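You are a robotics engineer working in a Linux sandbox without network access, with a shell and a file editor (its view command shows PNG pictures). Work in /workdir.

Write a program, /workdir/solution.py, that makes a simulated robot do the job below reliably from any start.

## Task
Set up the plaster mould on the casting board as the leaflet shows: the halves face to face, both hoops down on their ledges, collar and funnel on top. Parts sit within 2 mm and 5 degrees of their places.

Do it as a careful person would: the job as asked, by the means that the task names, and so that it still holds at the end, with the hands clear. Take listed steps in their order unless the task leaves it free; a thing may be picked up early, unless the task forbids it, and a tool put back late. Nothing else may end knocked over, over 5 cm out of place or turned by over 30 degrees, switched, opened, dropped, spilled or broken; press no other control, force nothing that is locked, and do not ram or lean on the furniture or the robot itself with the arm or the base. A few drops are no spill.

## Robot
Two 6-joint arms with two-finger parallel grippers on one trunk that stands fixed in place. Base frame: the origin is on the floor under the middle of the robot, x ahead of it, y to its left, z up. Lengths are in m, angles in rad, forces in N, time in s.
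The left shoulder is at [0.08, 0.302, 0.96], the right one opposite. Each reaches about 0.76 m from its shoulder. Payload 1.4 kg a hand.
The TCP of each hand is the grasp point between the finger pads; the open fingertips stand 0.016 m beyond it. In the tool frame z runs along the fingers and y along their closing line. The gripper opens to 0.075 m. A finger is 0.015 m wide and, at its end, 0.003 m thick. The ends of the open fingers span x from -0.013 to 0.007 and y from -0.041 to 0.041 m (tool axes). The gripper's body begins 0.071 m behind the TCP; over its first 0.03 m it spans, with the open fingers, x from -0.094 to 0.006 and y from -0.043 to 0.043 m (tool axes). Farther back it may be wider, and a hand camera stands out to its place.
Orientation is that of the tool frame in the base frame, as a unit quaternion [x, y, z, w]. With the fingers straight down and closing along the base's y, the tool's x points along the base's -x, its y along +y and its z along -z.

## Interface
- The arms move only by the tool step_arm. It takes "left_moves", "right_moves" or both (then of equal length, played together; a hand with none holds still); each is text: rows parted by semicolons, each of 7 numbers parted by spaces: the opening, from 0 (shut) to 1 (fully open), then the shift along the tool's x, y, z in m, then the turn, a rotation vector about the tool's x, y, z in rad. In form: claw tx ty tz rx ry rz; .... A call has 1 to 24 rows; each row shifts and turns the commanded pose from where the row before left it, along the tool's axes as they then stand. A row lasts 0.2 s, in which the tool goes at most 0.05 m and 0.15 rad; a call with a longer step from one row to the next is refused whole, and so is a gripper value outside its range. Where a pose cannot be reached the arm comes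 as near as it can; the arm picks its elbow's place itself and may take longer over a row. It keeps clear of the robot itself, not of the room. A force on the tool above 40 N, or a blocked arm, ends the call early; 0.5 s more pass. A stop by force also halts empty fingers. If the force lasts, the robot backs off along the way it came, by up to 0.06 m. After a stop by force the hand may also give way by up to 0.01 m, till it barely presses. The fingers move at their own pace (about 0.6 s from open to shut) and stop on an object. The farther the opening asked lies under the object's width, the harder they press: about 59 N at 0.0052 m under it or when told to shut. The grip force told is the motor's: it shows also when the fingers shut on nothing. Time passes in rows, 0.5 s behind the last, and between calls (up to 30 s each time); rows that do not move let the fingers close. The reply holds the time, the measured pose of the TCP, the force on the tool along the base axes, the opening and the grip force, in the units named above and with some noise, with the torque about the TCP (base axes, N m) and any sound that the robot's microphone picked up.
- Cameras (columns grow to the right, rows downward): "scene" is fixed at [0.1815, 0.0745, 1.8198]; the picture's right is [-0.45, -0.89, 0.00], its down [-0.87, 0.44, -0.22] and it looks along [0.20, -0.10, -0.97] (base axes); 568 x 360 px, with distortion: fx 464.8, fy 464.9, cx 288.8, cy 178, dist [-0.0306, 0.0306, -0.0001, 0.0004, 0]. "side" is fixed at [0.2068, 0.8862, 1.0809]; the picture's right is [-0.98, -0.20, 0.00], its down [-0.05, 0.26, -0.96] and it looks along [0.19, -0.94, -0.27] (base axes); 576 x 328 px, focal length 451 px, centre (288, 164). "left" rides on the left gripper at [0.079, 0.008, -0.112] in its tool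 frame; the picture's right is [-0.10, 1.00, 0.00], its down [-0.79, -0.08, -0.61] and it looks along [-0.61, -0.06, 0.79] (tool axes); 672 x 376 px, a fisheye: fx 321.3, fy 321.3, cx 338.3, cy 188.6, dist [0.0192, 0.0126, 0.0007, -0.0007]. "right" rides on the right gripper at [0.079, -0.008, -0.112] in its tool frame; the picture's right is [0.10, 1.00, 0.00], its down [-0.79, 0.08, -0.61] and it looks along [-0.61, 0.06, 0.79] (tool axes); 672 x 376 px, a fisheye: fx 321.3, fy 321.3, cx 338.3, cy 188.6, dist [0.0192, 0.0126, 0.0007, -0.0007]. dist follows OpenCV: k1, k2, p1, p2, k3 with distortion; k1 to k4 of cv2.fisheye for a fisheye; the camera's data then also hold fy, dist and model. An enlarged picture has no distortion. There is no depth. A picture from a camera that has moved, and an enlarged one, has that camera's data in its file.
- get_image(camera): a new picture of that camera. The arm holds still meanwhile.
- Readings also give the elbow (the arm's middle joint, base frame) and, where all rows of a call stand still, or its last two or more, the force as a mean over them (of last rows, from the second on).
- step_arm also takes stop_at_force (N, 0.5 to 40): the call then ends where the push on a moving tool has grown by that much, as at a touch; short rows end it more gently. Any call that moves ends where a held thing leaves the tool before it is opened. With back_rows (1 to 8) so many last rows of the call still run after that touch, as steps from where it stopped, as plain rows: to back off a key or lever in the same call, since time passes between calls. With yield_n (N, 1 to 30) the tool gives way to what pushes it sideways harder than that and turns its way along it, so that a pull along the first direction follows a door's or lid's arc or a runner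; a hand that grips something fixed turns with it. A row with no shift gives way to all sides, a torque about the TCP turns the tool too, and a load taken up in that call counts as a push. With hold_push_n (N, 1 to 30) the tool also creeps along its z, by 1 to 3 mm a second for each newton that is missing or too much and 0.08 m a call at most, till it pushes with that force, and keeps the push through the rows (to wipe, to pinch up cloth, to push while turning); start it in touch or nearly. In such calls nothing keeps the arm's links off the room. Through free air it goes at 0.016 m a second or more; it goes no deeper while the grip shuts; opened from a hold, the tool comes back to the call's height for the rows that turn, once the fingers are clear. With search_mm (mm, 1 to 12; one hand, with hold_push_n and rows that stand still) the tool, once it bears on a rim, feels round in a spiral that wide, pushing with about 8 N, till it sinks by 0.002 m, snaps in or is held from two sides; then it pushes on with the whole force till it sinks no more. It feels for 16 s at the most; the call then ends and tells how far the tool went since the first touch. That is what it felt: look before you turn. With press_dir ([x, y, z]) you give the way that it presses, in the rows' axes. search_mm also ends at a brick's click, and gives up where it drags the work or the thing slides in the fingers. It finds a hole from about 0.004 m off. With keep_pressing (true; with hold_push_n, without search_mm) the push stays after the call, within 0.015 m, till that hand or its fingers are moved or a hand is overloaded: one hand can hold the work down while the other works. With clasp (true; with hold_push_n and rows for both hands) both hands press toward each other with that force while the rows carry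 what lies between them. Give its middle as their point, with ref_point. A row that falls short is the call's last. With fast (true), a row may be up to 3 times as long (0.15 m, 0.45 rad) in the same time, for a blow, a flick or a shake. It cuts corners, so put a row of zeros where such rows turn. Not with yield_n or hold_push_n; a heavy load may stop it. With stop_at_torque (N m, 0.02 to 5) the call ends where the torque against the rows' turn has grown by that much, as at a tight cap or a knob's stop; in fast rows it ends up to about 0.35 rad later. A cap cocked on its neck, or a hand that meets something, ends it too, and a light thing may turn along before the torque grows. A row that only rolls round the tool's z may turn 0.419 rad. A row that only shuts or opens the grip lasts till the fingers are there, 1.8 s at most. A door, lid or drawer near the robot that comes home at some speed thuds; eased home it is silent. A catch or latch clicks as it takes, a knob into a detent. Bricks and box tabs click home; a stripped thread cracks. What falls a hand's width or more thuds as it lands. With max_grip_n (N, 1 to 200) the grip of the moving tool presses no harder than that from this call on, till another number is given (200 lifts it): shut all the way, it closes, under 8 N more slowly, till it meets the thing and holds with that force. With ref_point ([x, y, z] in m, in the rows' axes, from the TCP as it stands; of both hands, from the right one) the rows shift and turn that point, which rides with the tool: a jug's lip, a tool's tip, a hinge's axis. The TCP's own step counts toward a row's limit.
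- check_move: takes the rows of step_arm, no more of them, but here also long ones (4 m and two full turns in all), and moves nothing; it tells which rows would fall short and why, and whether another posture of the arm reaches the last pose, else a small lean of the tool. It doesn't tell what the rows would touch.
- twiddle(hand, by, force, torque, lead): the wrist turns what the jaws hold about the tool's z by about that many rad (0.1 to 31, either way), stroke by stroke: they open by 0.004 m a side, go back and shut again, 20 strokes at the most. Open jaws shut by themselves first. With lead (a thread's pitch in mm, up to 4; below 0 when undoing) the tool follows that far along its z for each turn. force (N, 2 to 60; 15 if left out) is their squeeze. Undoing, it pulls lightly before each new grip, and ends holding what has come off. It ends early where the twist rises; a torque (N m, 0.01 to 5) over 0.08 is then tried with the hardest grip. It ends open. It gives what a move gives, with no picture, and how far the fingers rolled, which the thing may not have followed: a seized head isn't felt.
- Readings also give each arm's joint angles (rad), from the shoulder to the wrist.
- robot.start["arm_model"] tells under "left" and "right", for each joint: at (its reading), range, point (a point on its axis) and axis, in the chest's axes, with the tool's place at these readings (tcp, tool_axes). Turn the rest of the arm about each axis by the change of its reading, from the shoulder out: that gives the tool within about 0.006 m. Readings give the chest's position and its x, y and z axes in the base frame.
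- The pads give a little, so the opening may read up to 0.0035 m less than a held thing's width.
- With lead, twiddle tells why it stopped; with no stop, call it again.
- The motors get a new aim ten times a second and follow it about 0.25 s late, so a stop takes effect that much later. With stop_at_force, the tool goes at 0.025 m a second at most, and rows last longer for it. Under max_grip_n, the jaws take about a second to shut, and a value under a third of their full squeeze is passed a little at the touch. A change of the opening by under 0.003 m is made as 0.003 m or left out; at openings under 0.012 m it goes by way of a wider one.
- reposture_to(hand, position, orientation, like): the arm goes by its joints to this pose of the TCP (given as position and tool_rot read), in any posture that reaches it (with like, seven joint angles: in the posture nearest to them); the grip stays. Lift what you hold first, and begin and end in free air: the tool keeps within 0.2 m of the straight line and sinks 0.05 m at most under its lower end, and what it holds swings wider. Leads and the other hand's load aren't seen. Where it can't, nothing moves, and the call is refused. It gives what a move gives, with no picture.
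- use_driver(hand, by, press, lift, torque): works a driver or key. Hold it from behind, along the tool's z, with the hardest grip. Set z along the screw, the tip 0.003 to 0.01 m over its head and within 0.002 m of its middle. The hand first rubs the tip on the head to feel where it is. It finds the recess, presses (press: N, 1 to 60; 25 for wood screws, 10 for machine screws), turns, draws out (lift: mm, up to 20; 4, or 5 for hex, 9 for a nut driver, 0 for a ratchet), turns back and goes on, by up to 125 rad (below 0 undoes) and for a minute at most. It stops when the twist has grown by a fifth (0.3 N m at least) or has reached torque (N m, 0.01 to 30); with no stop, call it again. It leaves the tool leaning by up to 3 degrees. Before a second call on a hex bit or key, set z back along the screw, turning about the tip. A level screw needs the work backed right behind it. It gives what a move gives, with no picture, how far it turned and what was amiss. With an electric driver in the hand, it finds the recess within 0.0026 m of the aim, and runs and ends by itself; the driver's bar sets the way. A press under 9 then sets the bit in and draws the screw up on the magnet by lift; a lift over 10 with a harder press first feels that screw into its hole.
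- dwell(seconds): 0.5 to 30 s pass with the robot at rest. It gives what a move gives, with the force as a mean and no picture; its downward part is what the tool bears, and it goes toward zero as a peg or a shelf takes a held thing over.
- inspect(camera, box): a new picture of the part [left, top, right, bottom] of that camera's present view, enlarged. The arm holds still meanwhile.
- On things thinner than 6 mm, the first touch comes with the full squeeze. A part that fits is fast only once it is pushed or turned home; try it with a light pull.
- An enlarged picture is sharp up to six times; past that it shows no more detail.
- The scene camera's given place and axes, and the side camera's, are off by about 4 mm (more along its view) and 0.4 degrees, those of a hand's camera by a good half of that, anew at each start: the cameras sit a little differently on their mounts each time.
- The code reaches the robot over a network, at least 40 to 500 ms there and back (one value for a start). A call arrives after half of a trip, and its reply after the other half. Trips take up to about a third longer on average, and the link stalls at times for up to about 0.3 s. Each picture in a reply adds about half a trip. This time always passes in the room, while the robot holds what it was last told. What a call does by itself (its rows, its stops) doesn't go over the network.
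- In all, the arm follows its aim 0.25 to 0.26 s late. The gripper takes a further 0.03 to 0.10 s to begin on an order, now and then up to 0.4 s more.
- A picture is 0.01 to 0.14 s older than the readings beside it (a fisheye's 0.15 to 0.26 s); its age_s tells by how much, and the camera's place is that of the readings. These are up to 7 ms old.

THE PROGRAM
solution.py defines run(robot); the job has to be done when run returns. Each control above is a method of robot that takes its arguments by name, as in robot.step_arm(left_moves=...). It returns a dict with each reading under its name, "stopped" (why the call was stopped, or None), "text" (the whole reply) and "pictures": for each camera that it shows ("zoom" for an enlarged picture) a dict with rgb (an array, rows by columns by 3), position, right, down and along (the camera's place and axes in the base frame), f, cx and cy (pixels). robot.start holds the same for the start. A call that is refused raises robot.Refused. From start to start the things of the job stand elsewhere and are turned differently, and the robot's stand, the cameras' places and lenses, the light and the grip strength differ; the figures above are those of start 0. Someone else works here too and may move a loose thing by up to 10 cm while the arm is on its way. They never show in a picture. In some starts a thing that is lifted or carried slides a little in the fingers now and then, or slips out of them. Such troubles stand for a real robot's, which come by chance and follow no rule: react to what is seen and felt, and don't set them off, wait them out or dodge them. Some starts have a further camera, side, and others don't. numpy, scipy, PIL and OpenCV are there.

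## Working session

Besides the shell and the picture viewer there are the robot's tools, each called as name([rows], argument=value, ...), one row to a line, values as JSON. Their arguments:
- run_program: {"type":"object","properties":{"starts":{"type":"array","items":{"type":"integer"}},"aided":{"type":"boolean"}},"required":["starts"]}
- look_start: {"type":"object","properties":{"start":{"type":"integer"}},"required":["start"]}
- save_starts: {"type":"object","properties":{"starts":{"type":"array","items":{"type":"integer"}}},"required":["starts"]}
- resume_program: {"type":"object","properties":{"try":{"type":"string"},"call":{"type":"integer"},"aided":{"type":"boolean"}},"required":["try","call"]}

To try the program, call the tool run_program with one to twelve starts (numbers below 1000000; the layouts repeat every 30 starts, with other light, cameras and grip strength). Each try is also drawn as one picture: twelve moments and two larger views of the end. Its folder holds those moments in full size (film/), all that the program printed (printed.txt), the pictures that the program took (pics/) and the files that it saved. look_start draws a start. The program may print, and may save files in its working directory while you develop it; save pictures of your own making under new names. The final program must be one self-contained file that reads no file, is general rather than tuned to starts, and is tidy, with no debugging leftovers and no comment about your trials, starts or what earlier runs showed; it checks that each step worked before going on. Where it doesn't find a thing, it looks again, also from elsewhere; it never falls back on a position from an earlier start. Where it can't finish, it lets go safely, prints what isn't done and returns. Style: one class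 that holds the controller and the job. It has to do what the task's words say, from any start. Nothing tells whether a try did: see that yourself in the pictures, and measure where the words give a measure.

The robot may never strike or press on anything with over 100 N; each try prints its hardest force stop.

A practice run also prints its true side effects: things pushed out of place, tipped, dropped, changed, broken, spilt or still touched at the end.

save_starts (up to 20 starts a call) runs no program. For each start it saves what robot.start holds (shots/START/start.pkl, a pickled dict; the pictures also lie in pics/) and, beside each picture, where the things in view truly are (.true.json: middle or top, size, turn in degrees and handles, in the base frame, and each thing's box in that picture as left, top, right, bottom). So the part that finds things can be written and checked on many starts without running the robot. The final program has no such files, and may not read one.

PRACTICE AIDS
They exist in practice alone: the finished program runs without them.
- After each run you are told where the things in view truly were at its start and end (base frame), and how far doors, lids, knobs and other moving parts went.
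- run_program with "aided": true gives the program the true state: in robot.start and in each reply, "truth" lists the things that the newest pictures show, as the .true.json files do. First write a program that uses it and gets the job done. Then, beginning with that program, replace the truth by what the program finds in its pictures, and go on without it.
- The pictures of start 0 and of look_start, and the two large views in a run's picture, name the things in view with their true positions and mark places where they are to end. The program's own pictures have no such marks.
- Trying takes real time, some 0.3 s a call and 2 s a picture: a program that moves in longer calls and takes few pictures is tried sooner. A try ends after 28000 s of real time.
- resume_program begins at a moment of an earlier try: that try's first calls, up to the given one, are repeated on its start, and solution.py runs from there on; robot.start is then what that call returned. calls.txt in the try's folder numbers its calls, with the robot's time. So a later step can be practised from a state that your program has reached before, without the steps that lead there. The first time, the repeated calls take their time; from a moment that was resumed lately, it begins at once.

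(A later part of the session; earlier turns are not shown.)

run_program(starts=[0])

```text
start 0: the program ran to its end; ended at 5 s after 12 calls; force stops 0; side effects: none; picture: runs/004_start0/film.png
truly, at the start (base frame, m): casting board middle [0.44, 0.13, 0.763], turned -90.0 degrees; plaster mould foot middle [0.302, 0.095, 0.763], turned -19.0 degrees; plaster mould half middle [0.555, 0.213, 0.793], turned 57.0 degrees; plaster mould half middle [0.556, -0.019, 0.793], turned -53.0 degrees; blue mould hoop middle [0.308, 0.292, 0.757], turned -67.0 degrees; red mould hoop middle [0.565, 0.352, 0.757], turned -82.0 degrees; plaster mould collar middle [0.427, -0.03, 0.76], turned 154.0 degrees; yellow funnel middle [0.299, -0.016, 0.781], turned -105.0 degrees; funnel holder middle [0.299, -0.016, 0.76], turned -105.0 degrees
truly, at the end (base frame, m): casting board middle [0.44, 0.13, 0.763], turned -90.0 degrees; plaster mould foot middle [0.302, 0.095, 0.763], turned -19.0 degrees; plaster mould half middle [0.555, 0.213, 0.793], turned 57.0 degrees; plaster mould half middle [0.556, -0.019, 0.793], turned -53.0 degrees; blue mould hoop middle [0.308, 0.292, 0.757], turned -67.0 degrees; red mould hoop middle [0.565, 0.352, 0.757], turned -82.0 degrees; plaster mould collar middle [0.427, -0.03, 0.76], turned 154.0 degrees; yellow funnel middle [0.299, -0.016, 0.781], turned -105.0 degrees; funnel holder middle [0.299, -0.016, 0.76], turned -105.0 degrees
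y([-0.8692,  0.4406, -0.2244]), 'along': array([ 0.2002, -0.1015, -0.9745]), 'f': 2052.8, 'cx': 678.2, 'cy': 790.7, 'age_s': 0.027, 'rgb': (357, 568, 3)}
leaf3 {'position': array([0.1815, 0.0745, 1.8198]), 'right': array([-0.4521, -0.8919,  0.    ]), 'down': array([-0.8692,  0.4406, -0.2244]), 'along': array([ 0.2002, -0.1015, -0.9745]), 'f': 2057.0, 'cx': 990.3, 'cy': 547.8, 'age_s': 0.029, 'rgb': (357, 568, 3)}
leaf4 {'position': array([0.1815, 0.0745, 1.8198]), 'right': array([-0.4521, -0.8919,  0.    ]), 'down': array([-0.8692,  0.4406, -0.2244]), 'along': array([ 0.2002, -0.1015, -0.9745]), 'f': 2063.3, 'cx': 590.7, 'cy': 592.6, 'age_s': 0.018, 'rgb': (357, 568, 3)}
p1 {'position': array([0.1815, 0.0745, 1.8198]), 'right': array([-0.4521, -0.8919,  0.    ]), 'down': array([-0.8692,  0.4406, -0.2244]), 'along': array([ 0.2002, -0.1015, -0.9745]), 'f': 1658.1, 'cx': 333.2, 'cy': 296.5, 'age_s': 0.033, 'rgb': (357, 568, 3)}
p2 {'position': array([0.1815, 0.0745, 1.8198]), 'right': array([-0.4521, -0.8919,  0.    ]), 'down': array([-0.8692,  0.4406, -0.2244]), 'along': array([ 0.2002, -0.1015, -0.9745]), 'f': 1842.8, 'cx': 338.9, 'cy': -7.9, 'age_s': 0.045, 'rgb': (357, 568, 3)}
p3 {'position': array([0.1815, 0.0745, 1.8198]), 'right': array([-0.4521, -0.8919,  0.    ]), 'down': array([-0.8692,  0.4406, -0.2244]), 'along': array([ 0.2002, -0.1015, -0.9745]), 'f': 1655.4, 'cx': 601.2, 'cy': 153.5, 'age_s': 0.033, 'rgb': (357, 568, 3)}
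s1 {'position': array([0.2068, 0.8862, 1.0809]), 'right': array([-0.9807, -0.1956,  0.    ]), 'down': array([-0.0524,  0.263 , -0.9634]), 'along': array([ 0.1884, -0.9448, -0.2681]), 'f': 1343.6, 'cx': 580.2, 'cy': 71.6, 'age_s': 0.044, 'rgb': (328, 576, 3)}
s2 {'position': array([0.2068, 0.8862, 1.0809]), 'right': array([-0.9807, -0.1956,  0.    ]), 'down': array([-0.0524,  0.263 , -0.9634]), 'along': array([ 0.1884, -0.9448, -0.2681]), 'f': 1847.4, 'cx': 238.8, 'cy': 16.4, 'age_s': 0.036, 'rgb': (328, 576, 3)}
s3 {'position': array([0.2068, 0.8862, 1.0809]), 'right': array([-0.9807, -0.1956,  0.    ]), 'down': array([-0.0524,  0.263 , -0.9634]), 'along': array([ 0.1884, -0.9448, -0.2681]), 'f': 2111.3, 'cx': 1051.8, 'cy': -309.3, 'age_s': 0.048, 'rgb': (328, 576, 3)}
s4 {'position': array([0.2068, 0.8862, 1.0809]), 'right': array([-0.9807, -0.1956,  0.    ]), 'down': array([-0.0524,  0.263 , -0.9634]), 'along': array([ 0.1884, -0.9448, -0.2681]), 'f': 2111.3, 'cx': 231.8, 'cy': -309.3, 'age_s': 0.049, 'rgb': (328, 576, 3)}
```

```bash
cd /workdir; ls -R runs/004_start0 | head -70; cat runs/004_start0/calls.txt; head -c 1500 runs/004_start0/printed.txt; cat > mont.py <<'E'
import sys,cv2,numpy as np
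def mont(files,cols,out,scale=1.0):
    ims=[cv2.imread(f) if isinstance(f,str) else f for f in files]
    ims=[cv2.resize(i,None,fx=scale,fy=scale,interpolation=cv2.INTER_CUBIC if scale>1 else cv2.INTER_AREA) for i in ims]
    h=max(i.shape[0] for i in ims);w=max(i.shape[1] for i in ims)
    rows=(len(ims)+cols-1)//cols
    M=np.zeros((rows*h,cols*w,3),np.uint8)
    for k,i in enumerate(ims):
        M[k//cols*h:k//cols*h+i.shape[0],k%cols*w:k%cols*w+i.shape[1]]=i
    cv2.imwrite(out,M)
if __name__=='__main__':
    mont(sys.argv[4:],int(sys.argv[2]),sys.argv[1],float(sys.argv[3]))
E
d=runs/004_start0; f=$(find $d -name leaf1.png); dd=$(dirname $f); python3 mont.py /tmp/a.png 2 1.5 $dd/leaf[1-4].png;  python3 mont.py /tmp/b.png 2 1.3 $dd/p?.png $dd/s?.png $dd/leaf.png
```

```text
runs/004_start0:
calls.txt
film
film.png
leaf.png
leaf1.png
leaf2.png
leaf3.png
leaf4.png
p1.png
p2.png
p3.png
pics
printed.txt
s1.png
s2.png
s3.png
s4.png
solution.py

runs/004_start0/film:
00_0s.png
01_0s.png
02_0s.png
03_0s.png
04_0s.png
05_0s.png
06_5s.png
07_5s.png
08_5s.png
09_5s.png
10_5s.png
11_5s.png

runs/004_start0/pics:
000_left.json
000_left.png
000_right.json
000_right.png
000_scene.json
000_scene.png
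000_side.json
000_side.png
001_zoom.json
001_zoom.png
002_zoom.json
002_zoom.png
003_zoom.json
003_zoom.png
004_zoom.json
004_zoom.png
005_zoom.json
005_zoom.png
006_zoom.json
006_zoom.png
007_zoom.json
007_zoom.png
008_zoom.json
008_zoom.png
009_zoom.json
009_zoom.png
010_zoom.json
010_zoom.png
011_zoom.json
011_zoom.png
012_zoom.json
012_zoom.png
1 0.2 s inspect
2 0.6 s inspect
3 1.0 s inspect
4 1.4 s inspect
5 1.8 s inspect
6 2.2 s inspect
7 2.6 s inspect
8 3.0 s inspect
9 3.4 s inspect
10 3.8 s inspect
11 4.2 s inspect
12 4.6 s inspect
leaf {'position': array([0.1815, 0.0745, 1.8198]), 'right': array([-0.4521, -0.8919,  0.    ]), 'down': array([-0.8692,  0.4406, -0.2244]), 'along': array([ 0.2002, -0.1015, -0.9745]), 'f': 1047.1, 'cx': 599.1, 'cy': 415.3, 'age_s': 0.027, 'rgb': (357, 568, 3)}
2.25 times; it has an f, cx and cy of its own
leaf1 {'position': array([0.1815, 0.0745, 1.8198]), 'right': array([-0.4521, -0.8919,  0.    ]), 'down': array([-0.8692,  0.4406, -0.2244]), 'along': array([ 0.2002, -0.1015, -0.9745]), 'f': 2048.6, 'cx': 1121.5, 'cy': 790.6, 'age_s': 0.029, 'rgb': (357, 568, 3)}
leaf2 {'position': array([0.1815, 0.0745, 1.8198]), 'right': array([-0.4521, -0.8919,  0.    ]), 'down': array([-0.8692,  0.4406, -0.2244]), 'along': array([ 0.2002, -0.1015, -0.9745]), 'f': 2052.8, 'cx': 678.2, 'cy': 790.7, 'age_s': 0.027, 'rgb': (357, 568, 3)}
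leaf3 {'position': array([0.1815, 0.0745, 1.8198]), 'right': array([-0.4521, -0.8919,  0.    ]), 'down': array([-0.8692,  0.4406, -0.2244]), 'along': array([ 0.2002, -0.1015, -0.9745]), 'f': 2057.0, 'cx': 990.3, 'cy': 547.8, 'age_s': 0.029, 'rgb': (357, 568, 3)}
leaf4 {'position': array([0.1815, 0.0745, 1.8198]), 'right': array([-0.4521, -0.8919,  0.    ]), 'down': array([-0.8692,  0.4406, -0.2244]), 'along': array([ 0.2002, -0.1015, -0.9745]), 'f': 2063.3, 'cx': 590.7, 'cy': 592.6, 'age_s': 0.018, 'rgb': (357, 568, 3)}
p1 {'position': array([0.1815, 0.0745, 1.8198]), 'right': array([-0.4521, -0.8919,  0.    ]), 'down': array([-0.8692,  0.4406, -0.2244]), '
```

View /tmp/a.png

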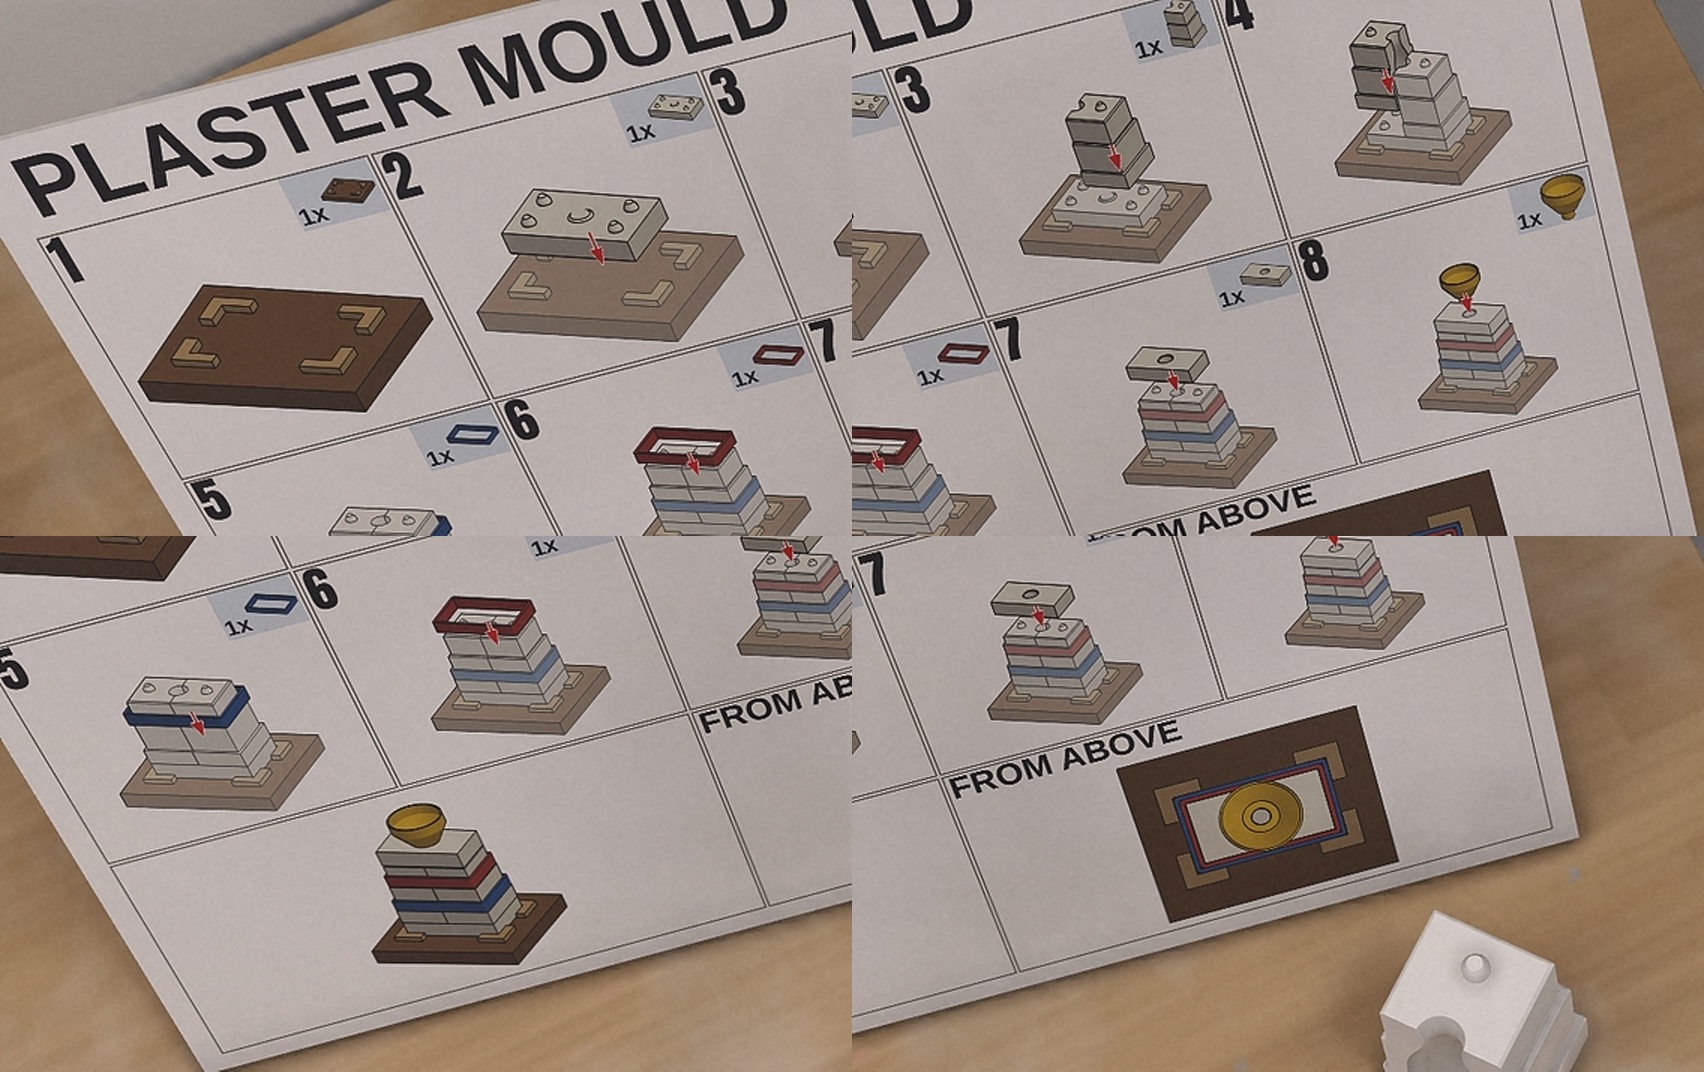

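View /tmp/b.png

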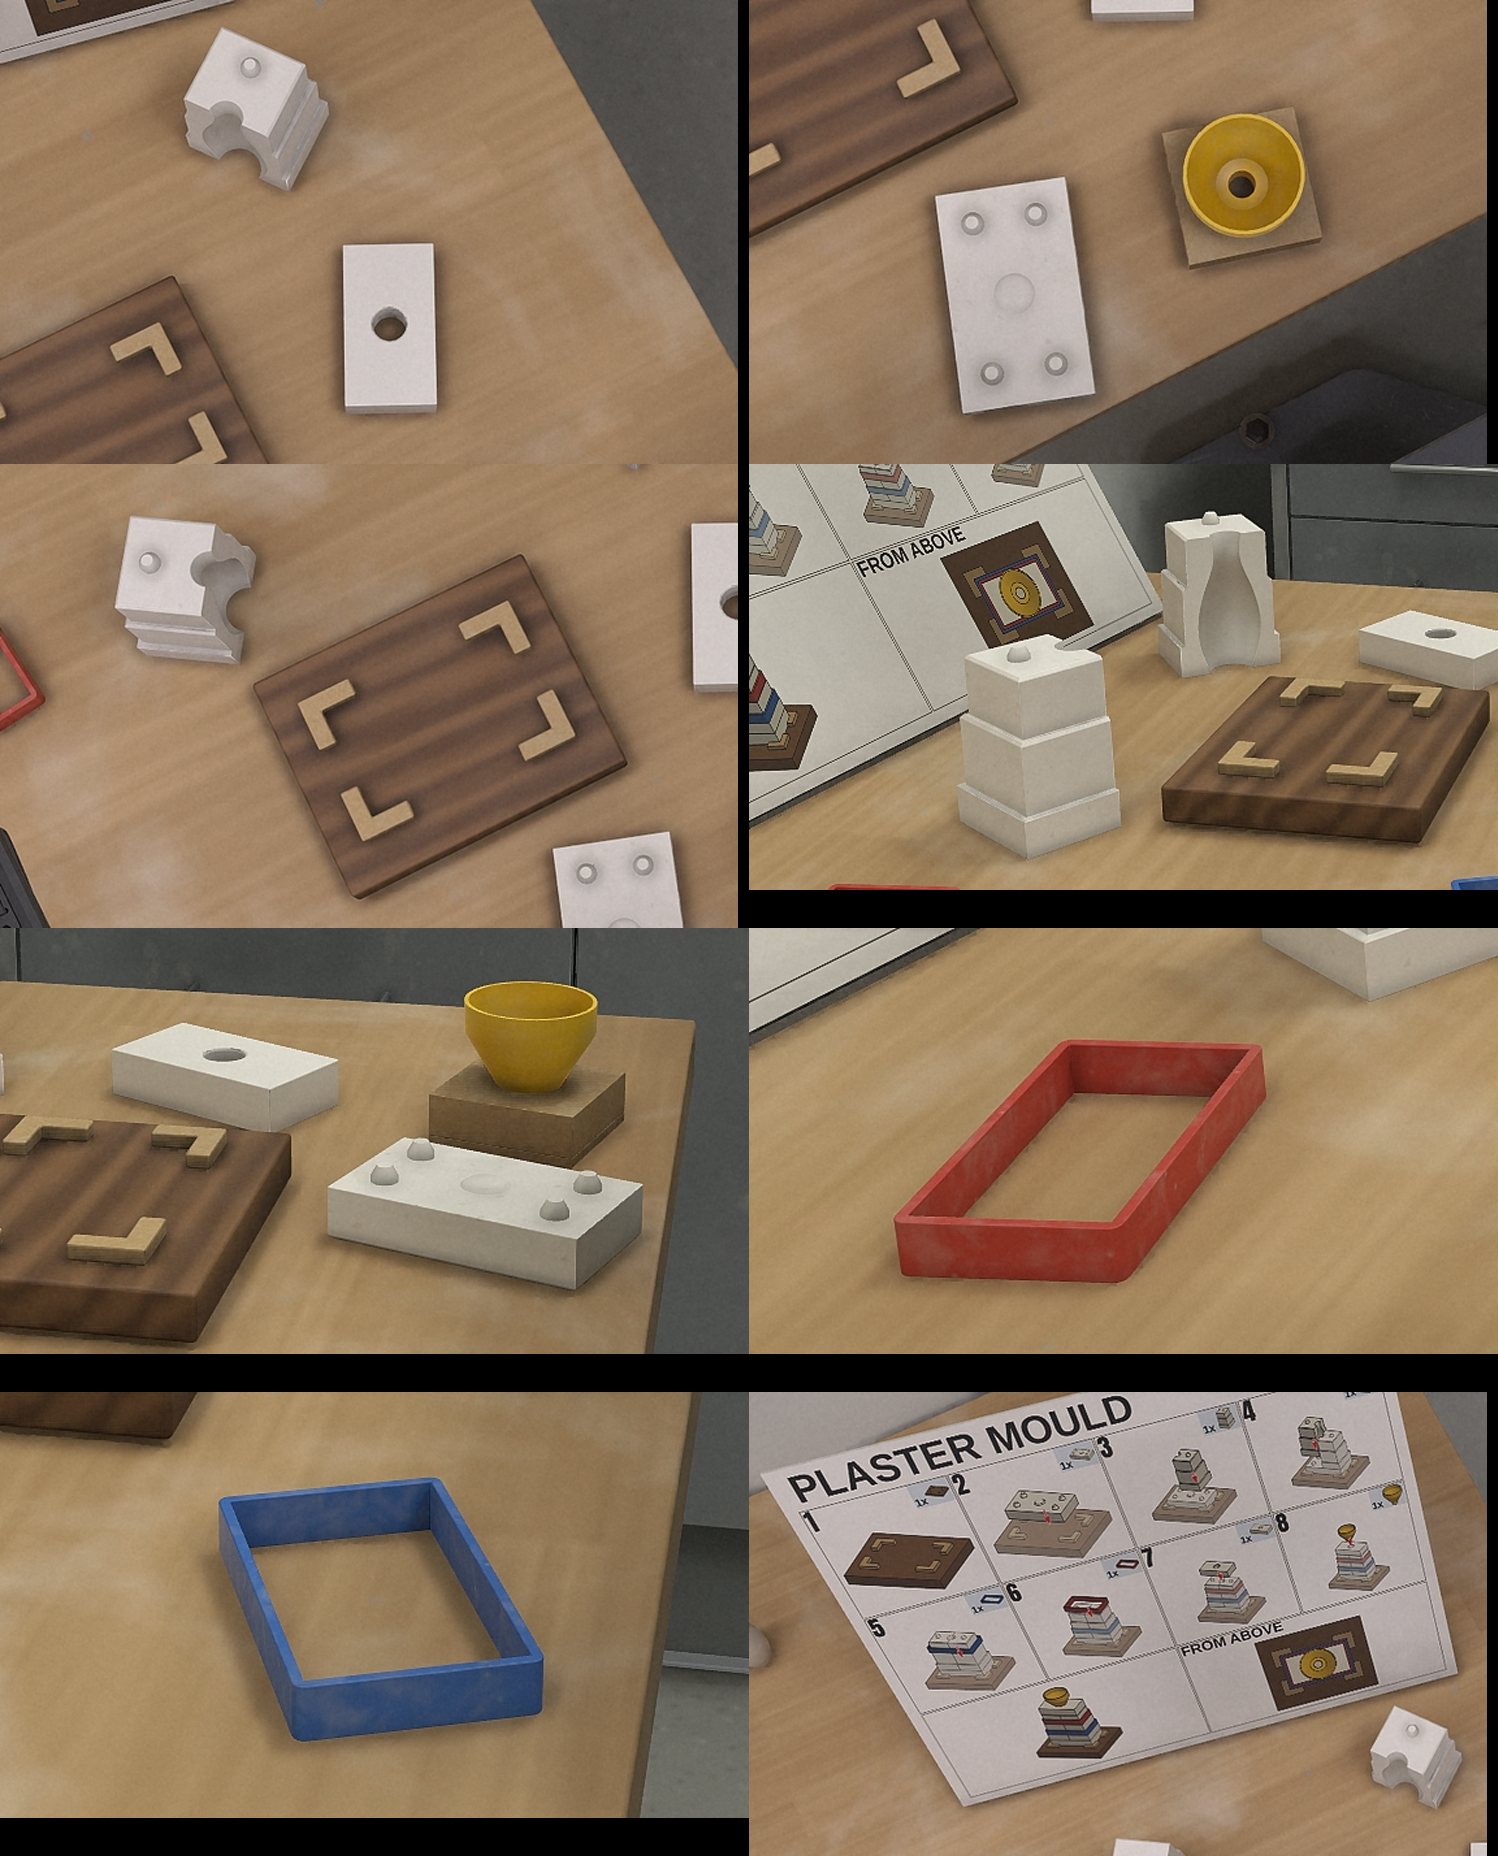

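View /workdir/runs/004_start0/film.png

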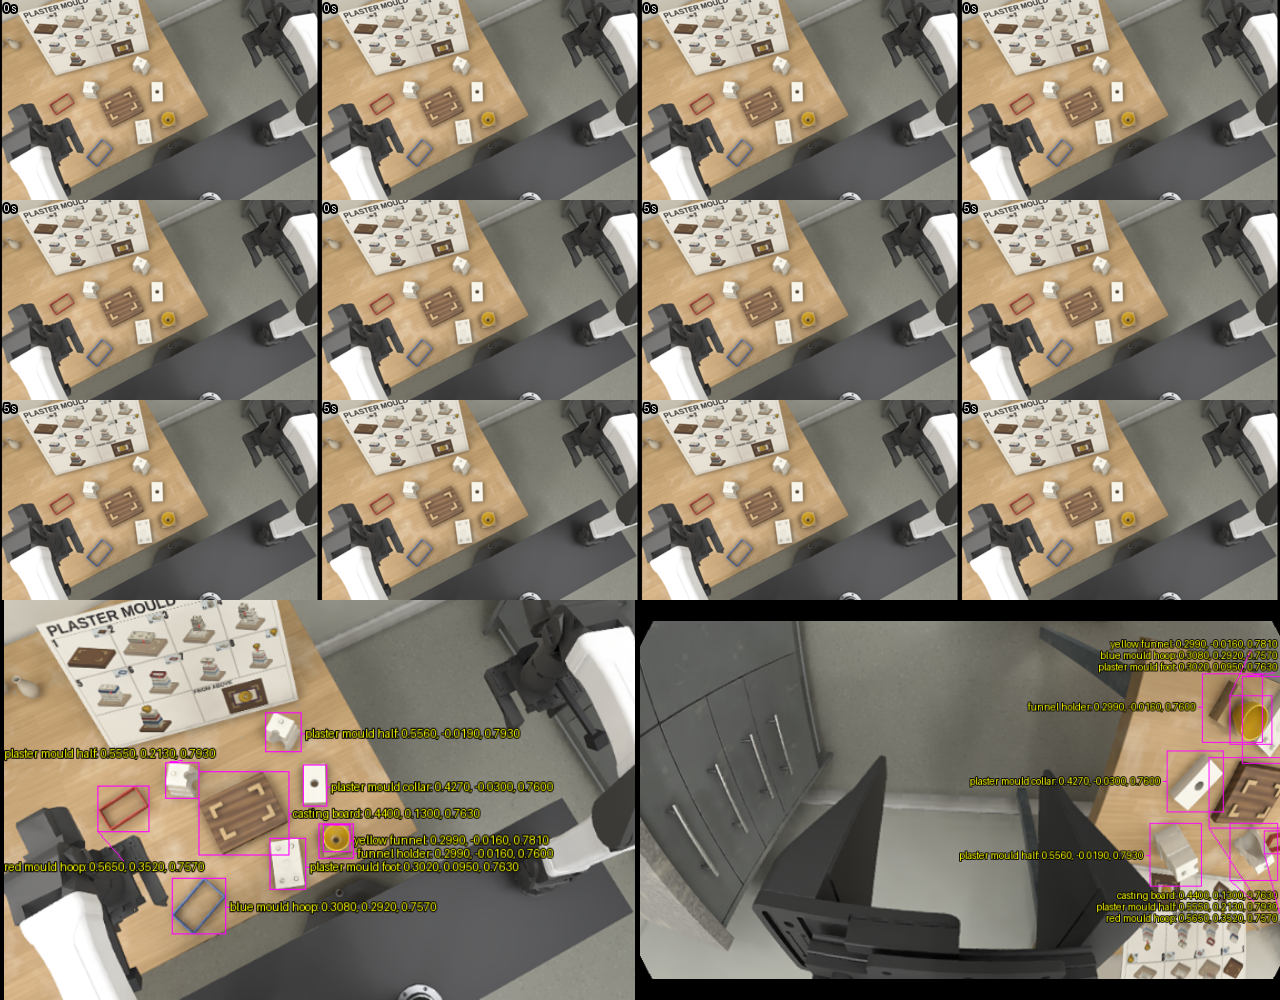

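```bash
cd /workdir; python3 mont.py /tmp/a.png 4 0.8 $(for i in $(seq 0 15); do echo shots/$i/pics/000_scene.png; done); python3 mont.py /tmp/b.png 4 0.8 $(for i in $(seq 16 29); do echo shots/$i/pics/000_scene.png; done)
python3 - <<'E'
import json,pickle,glob
L={}
for s in range(30):
    T={}
    for f in glob.glob(f'/workdir/shots/{s}/pics/*.true.json'):
        for t in json.load(open(f))['things']:
            T[(t['name'],tuple(t['centre']))]=t
    d=pickle.load(open(f'/workdir/shots/{s}/start.pkl','rb'))
    L[s]=list(T.values())
    if s>=20:
        print('==',s,len(d['pictures']),' | '.join('%s %.3f %.3f %d'%(t['name'].split()[-1][:4],t['centre'][0],t['centre'][1],t['yaw']) for t in T.values()))
    print(s,set(round(t['foot_top_z'][0],3) for t in T.values()),d['pictures']['left']['f'],d['pictures']['left']['rgb'].shape,end='; ')
pickle.dump(L,open('/workdir/layouts.pkl','wb'))
E
```

```text
0 {0.75, 0.757} 321.3 (376, 672, 3); 1 {0.75, 0.757} 321.3 (376, 672, 3); 2 {0.75, 0.757} 321.3 (376, 672, 3); 3 {0.75, 0.757} 321.3 (376, 672, 3); 4 {0.75, 0.757} 321.3 (376, 672, 3); 5 {0.75, 0.757} 321.3 (376, 672, 3); 6 {0.75, 0.757} 321.3 (376, 672, 3); 7 {0.75, 0.757} 321.3 (376, 672, 3); 8 {0.75, 0.757} 321.3 (376, 672, 3); 9 {0.75, 0.757} 321.3 (376, 672, 3); 10 {0.75, 0.757} 321.3 (376, 672, 3); 11 {0.75, 0.757} 321.3 (376, 672, 3); 12 {0.75, 0.757} 321.3 (376, 672, 3); 13 {0.75, 0.757} 321.3 (376, 672, 3); 14 {0.75, 0.757} 321.3 (376, 672, 3); 15 {0.75, 0.757} 321.3 (376, 672, 3); 16 {0.75, 0.757} 321.3 (376, 672, 3); 17 {0.75, 0.757} 321.3 (376, 672, 3); 18 {0.75, 0.757} 321.3 (376, 672, 3); 19 {0.75, 0.757} 321.3 (376, 672, 3); == 20 4 boar 0.466 0.125 -93 | foot 0.324 0.368 89 | half 0.404 -0.130 -88 | half 0.435 -0.010 -139 | hoop 0.552 0.312 45 | hoop 0.338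 0.187 -118 | coll 0.559 -0.030 -153 | funn 0.299 -0.013 -101 | hold 0.299 -0.013 -101 | leaf 0.740 0.090 -87
20 {0.75, 0.757} 321.3 (376, 672, 3); == 21 4 boar 0.494 0.065 -80 | foot 0.339 0.320 70 | half 0.533 -0.172 -38 | half 0.353 0.056 -125 | hoop 0.494 0.366 99 | hoop 0.528 0.246 -81 | coll 0.447 -0.083 78 | funn 0.357 -0.088 -110 | hold 0.357 -0.088 -110
21 {0.75, 0.757} 321.3 (376, 672, 3); == 22 4 boar 0.651 0.073 5 | foot 0.475 0.128 -176 | half 0.464 0.041 -155 | half 0.623 -0.109 -64 | hoop 0.494 0.296 156 | hoop 0.691 0.268 -142 | coll 0.524 -0.161 21 | funn 0.484 -0.063 -75
22 {0.75, 0.757} 321.3 (376, 672, 3); == 23 4 boar 0.425 -0.027 -98 | foot 0.312 0.147 -109 | half 0.299 -0.004 -159 | half 0.480 -0.206 -156 | hoop 0.412 0.130 -76 | hoop 0.513 0.161 -102 | coll 0.377 -0.262 82 | funn 0.295 -0.161 -89 | hold 0.295 -0.161 -89 | leaf 0.701 -0.056 -92
23 {0.75, 0.757} 321.3 (376, 672, 3); == 24 4 boar 0.474 -0.043 -163 | foot 0.395 0.112 -117 | half 0.313 -0.049 -140 | half 0.504 -0.269 77 | hoop 0.298 0.157 -90 | hoop 0.430 0.270 117 | coll 0.417 -0.275 105 | funn 0.308 -0.198 -112 | hold 0.308 -0.198 -112
24 {0.75, 0.757} 321.3 (376, 672, 3); == 25 4 boar 0.360 -0.059 -138 | foot 0.544 0.127 54 | half 0.559 -0.235 -178 | half 0.455 -0.207 118 | hoop 0.346 0.134 -113 | hoop 0.525 -0.029 12 | coll 0.317 -0.319 -39 | funn 0.365 -0.222 -77 | hold 0.365 -0.222 -77
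25 {0.75, 0.757} 321.3 (376, 672, 3); == 26 4 boar 0.534 0.084 6 | foot 0.365 0.230 23 | half 0.564 -0.076 99 | half 0.353 0.043 69 | hoop 0.566 0.243 -99 | hoop 0.587 0.361 98 | coll 0.430 -0.177 179 | funn 0.352 -0.050 -77 | hold 0.352 -0.050 -77
26 {0.75, 0.757} 321.3 (376, 672, 3); == 27 4 boar 0.434 -0.004 5 | foot 0.322 0.275 -13 | half 0.400 -0.231 -60 | half 0.577 -0.276 3 | hoop 0.273 0.154 -83 | hoop 0.461 0.178 71 | coll 0.266 0.020 57 | funn 0.252 -0.183 -89 | hold 0.252 -0.183 -89 | leaf 0.694 0.027 -83
27 {0.75, 0.757} 321.3 (376, 672, 3); == 28 4 boar 0.521 -0.079 -86 | foot 0.418 0.087 97 | half 0.422 -0.323 53 | half 0.626 -0.240 -3 | hoop 0.548 0.186 19 | hoop 0.592 0.089 -165 | coll 0.539 -0.269 -88 | funn 0.404 -0.192 -82 | hold 0.404 -0.192 -82 | nut 0.670 0.467 90
28 {0.75, 0.757} 321.3 (376, 672, 3); == 29 4 boar 0.389 0.044 -124 | foot 0.439 0.336 113 | half 0.516 -0.110 -91 | half 0.491 -0.208 97 | hoop 0.466 0.216 -91 | hoop 0.552 0.096 -93 | coll 0.387 -0.207 145 | funn 0.410 -0.110 -106 | hold 0.410 -0.110 -106
29 {0.75, 0.757} 321.3 (376, 672, 3); 
```

View /tmp/a.png

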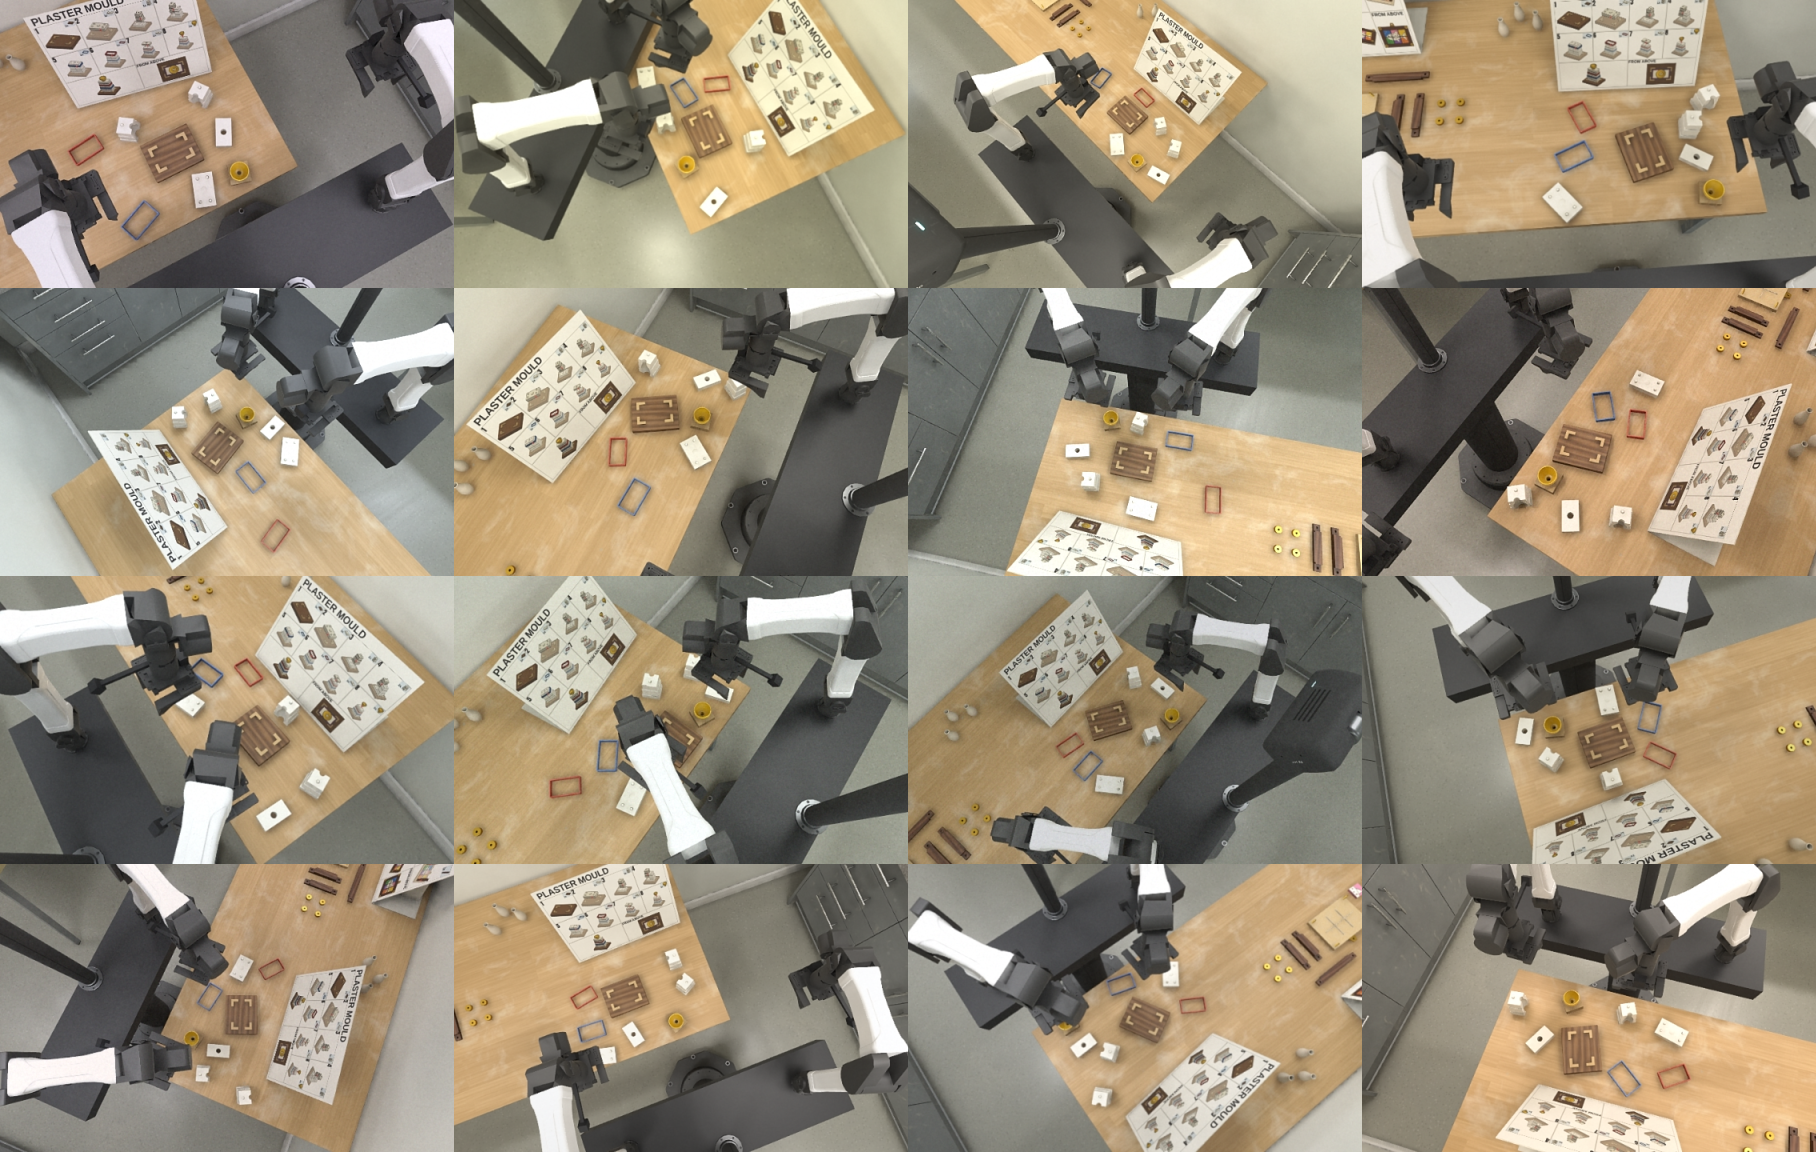

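View /tmp/b.png

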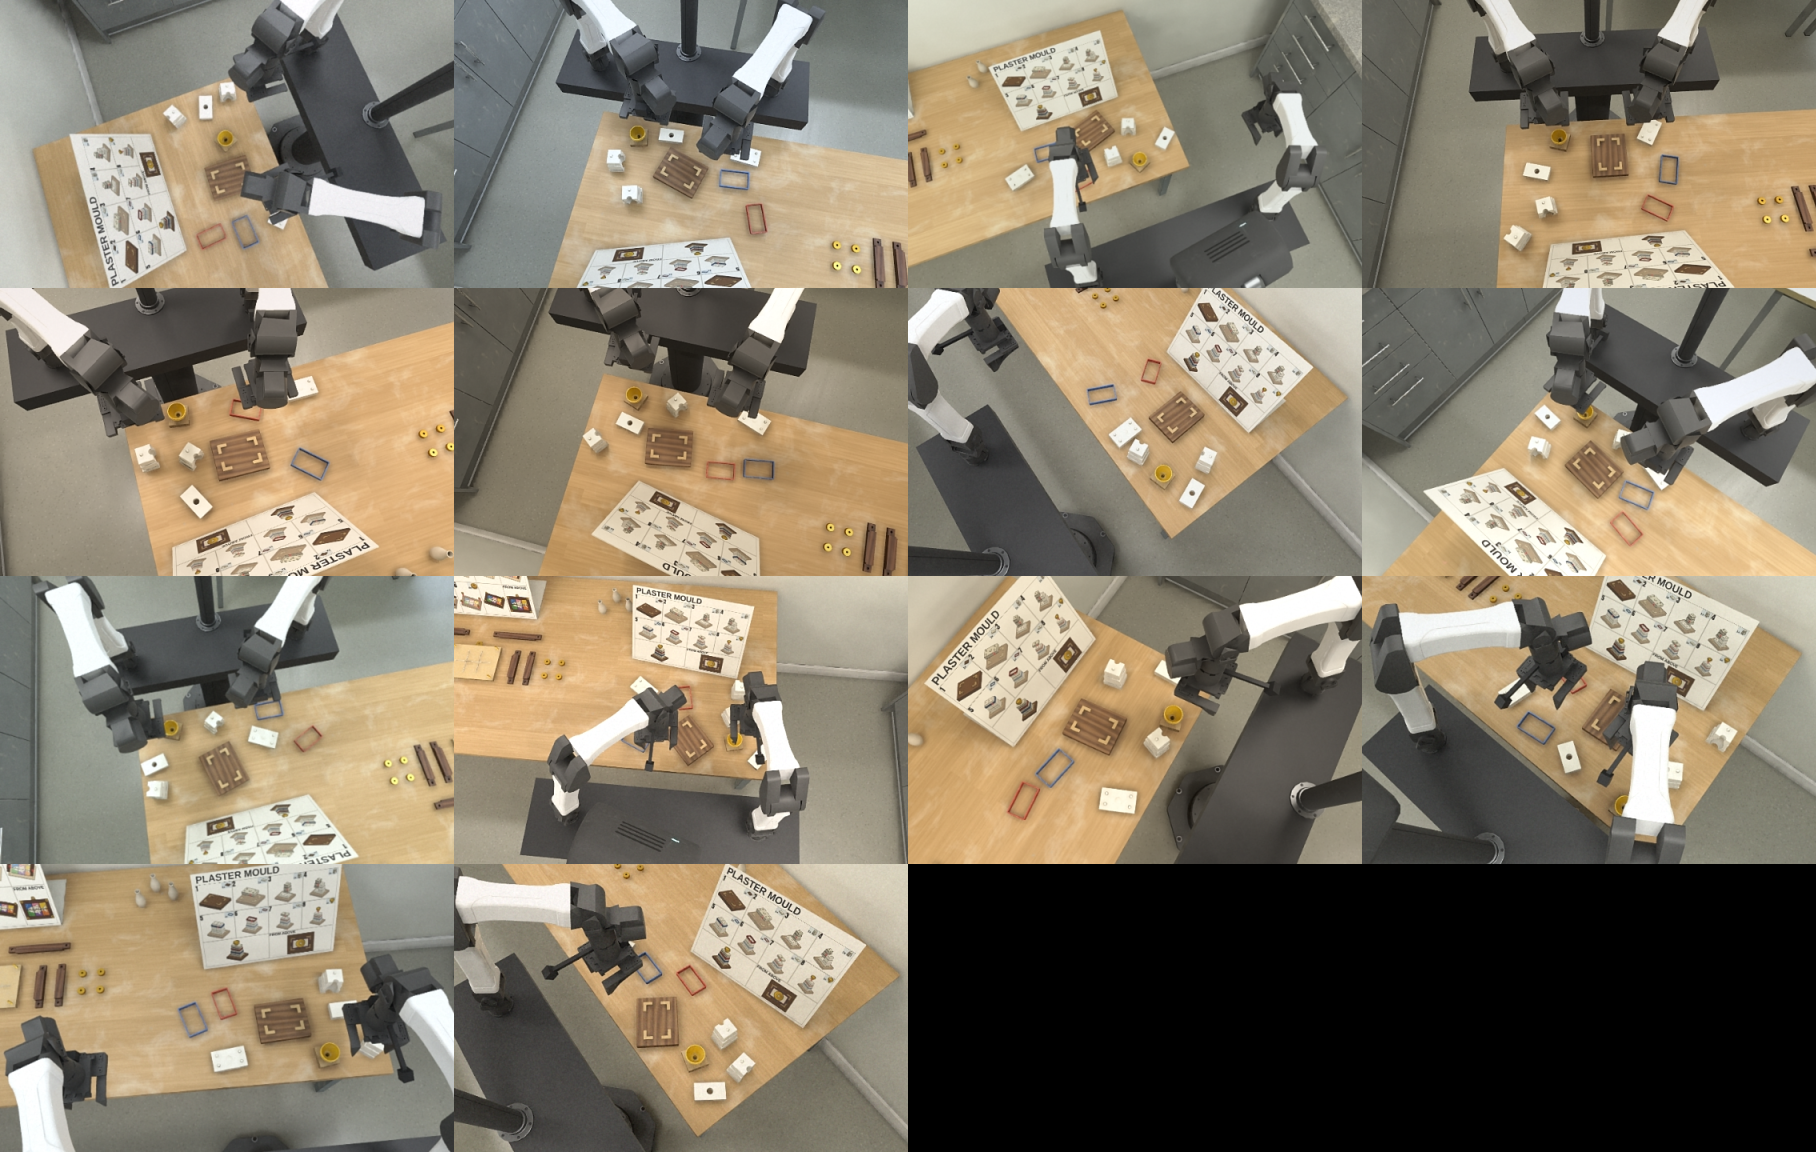

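```bash
cd /workdir; cat > /tmp/k.py <<'E'
import pickle,numpy as np
from scipy.spatial.transform import Rotation as Rot
np.set_printoptions(precision=5,suppress=True,linewidth=150)
acc={'left':[],'right':[]}
for s in range(30):
    d=pickle.load(open(f'shots/{s}/start.pkl','rb'))
    for h in ('left','right'):
        m=d['arm_model'][h]
        P=np.array(m['point']);A=np.array(m['axis']);at=np.array(m['at'])
        T=np.array(m['tcp']);R=np.array(m['tool_axes']).T
        q0=np.array([0,0,0,np.pi/2,np.pi/2,np.pi/2,0])
        for j in (6,5,4,3,1,0):
            r=Rot.from_rotvec(A[j]/np.linalg.norm(A[j])*(q0[j]-at[j])).as_matrix()
            for k in range(j+1,7):
                P[k]=P[j]+r@(P[k]-P[j]);A[k]=r@A[k]
            T=P[j]+r@(T-P[j]);R=r@R
        acc[h].append(np.vstack([P,A,T,R]))
for h in acc:
    a=np.array(acc[h]);print(h);print(np.hstack([a.mean(0),a.std(0)]))
E
python3 /tmp/k.py
cat > solution.py <<'E'
import numpy as np, cv2, time
def run(robot):
    print([m for m in dir(robot) if not m.startswith('_')])
    t=time.time()
    r=robot.step_arm(left_moves='1 0 0 -0.02 0 0 0; 1 0 0 -0.02 0 0 0')
    print(time.time()-t,r['text'],list(r['pictures']),[k for k in r])
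    t=time.time()
    r=robot.dwell(seconds=1)
    print(time.time()-t,r['text'],list(r['pictures']))
    r=robot.check_move(left_moves='1 -0.4 0 0.2 0 0 0')
    print(r['text'],[k for k in r])
    r=robot.get_image(camera='left')
    print(r['text'],list(r['pictures']))
    r=robot.inspect(camera='left',box=[40,20,300,166])
    p=r['pictures']['zoom']
    print(r['text'],{k:(v if k!='rgb' else v.shape) for k,v in p.items()})
    r=robot.inspect(camera='left',box=[0,0,672,376])
    p=r['pictures']['zoom']
    print(r['text'],{k:(v if k!='rgb' else v.shape) for k,v in p.items()})
    r=robot.inspect(camera='left',box=[168,94,504,282])
    p=r['pictures']['zoom']
    print(r['text'],{k:(v if k!='rgb' else v.shape) for k,v in p.items()})
    r=robot.reposture_to(hand='left',position=[0.2,0.5,1.05],orientation=[0,1,0,0])
    print(r['text'])
    r=robot.step_arm(left_moves='1 0 0 0 0 0 0; 1 0 0 0 0 0 0')
    print(r['text'])
E
```

```text
left
[[ 0.06     0.3     -0.0409   0.       0.       0.     ]
 [ 0.08     0.29997 -0.       0.00003  0.00003  0.     ]
 [ 0.08     0.29997 -0.       0.00003  0.00003  0.     ]
 [ 0.08     0.29997  0.26399  0.00003  0.00004  0.00003]
 [ 0.325    0.29998  0.324    0.00003  0.00003  0.00004]
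 [ 0.36449  0.3      0.25001  0.00003  0.00003  0.00004]
 [ 0.325    0.3      0.21471  0.00003  0.00003  0.00004]
 [ 0.       0.      -1.       0.       0.       0.     ]
 [-0.       1.       0.       0.00006  0.00003  0.     ]
 [ 0.       0.       0.       0.       0.       0.     ]
 [-0.       1.      -0.       0.00006  0.00003  0.     ]
 [-0.       1.      -0.       0.00006  0.00003  0.     ]
 [ 1.00001 -0.       0.00002  0.00003  0.00006  0.0001 ]
 [-0.00001 -0.       1.       0.00009  0.00006  0.00003]
 [ 0.281    0.3      0.08371  0.00004  0.00004  0.00004]
 [-1.00001 -0.       0.00001  0.00003  0.00009  0.00009]
 [-0.00001  1.00002  0.       0.00009  0.00002  0.00006]
 [-0.00001  0.      -1.       0.00009  0.00006  0.00003]]
right
[[ 0.06    -0.3     -0.0409   0.       0.       0.     ]
 [ 0.08    -0.29998 -0.       0.00003  0.00003  0.     ]
 [ 0.08    -0.29998 -0.       0.00003  0.00003  0.     ]
 [ 0.08001 -0.29998  0.264    0.00003  0.00003  0.00003]
 [ 0.32502 -0.29997  0.324    0.00003  0.00003  0.00003]
 [ 0.36451 -0.29999  0.25     0.00003  0.00004  0.00003]
 [ 0.32501 -0.3      0.2147   0.00003  0.00003  0.00004]
 [ 0.       0.       1.       0.       0.       0.     ]
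 [-0.00001  1.00001  0.       0.00006  0.00003  0.     ]
 [ 0.       0.       0.       0.       0.       0.     ]
 [-0.00001  1.00001 -0.       0.00006  0.00003  0.     ]
 [-0.00001  1.00001  0.       0.00006  0.00003  0.     ]
 [-1.      -0.00001  0.00001  0.00003  0.00006  0.00008]
 [-0.00001  0.00001 -1.00001  0.00009  0.00005  0.00003]
 [ 0.28101 -0.29999  0.0837   0.00004  0.00004  0.00003]
 [-1.00001  0.00001 -0.00001  0.00003  0.00008  0.00009]
 [ 0.00001  1.00001  0.00001  0.00008  0.00003  0.00005]
 [ 0.00001  0.00002 -1.00001  0.00008  0.00006  0.00003]]
```

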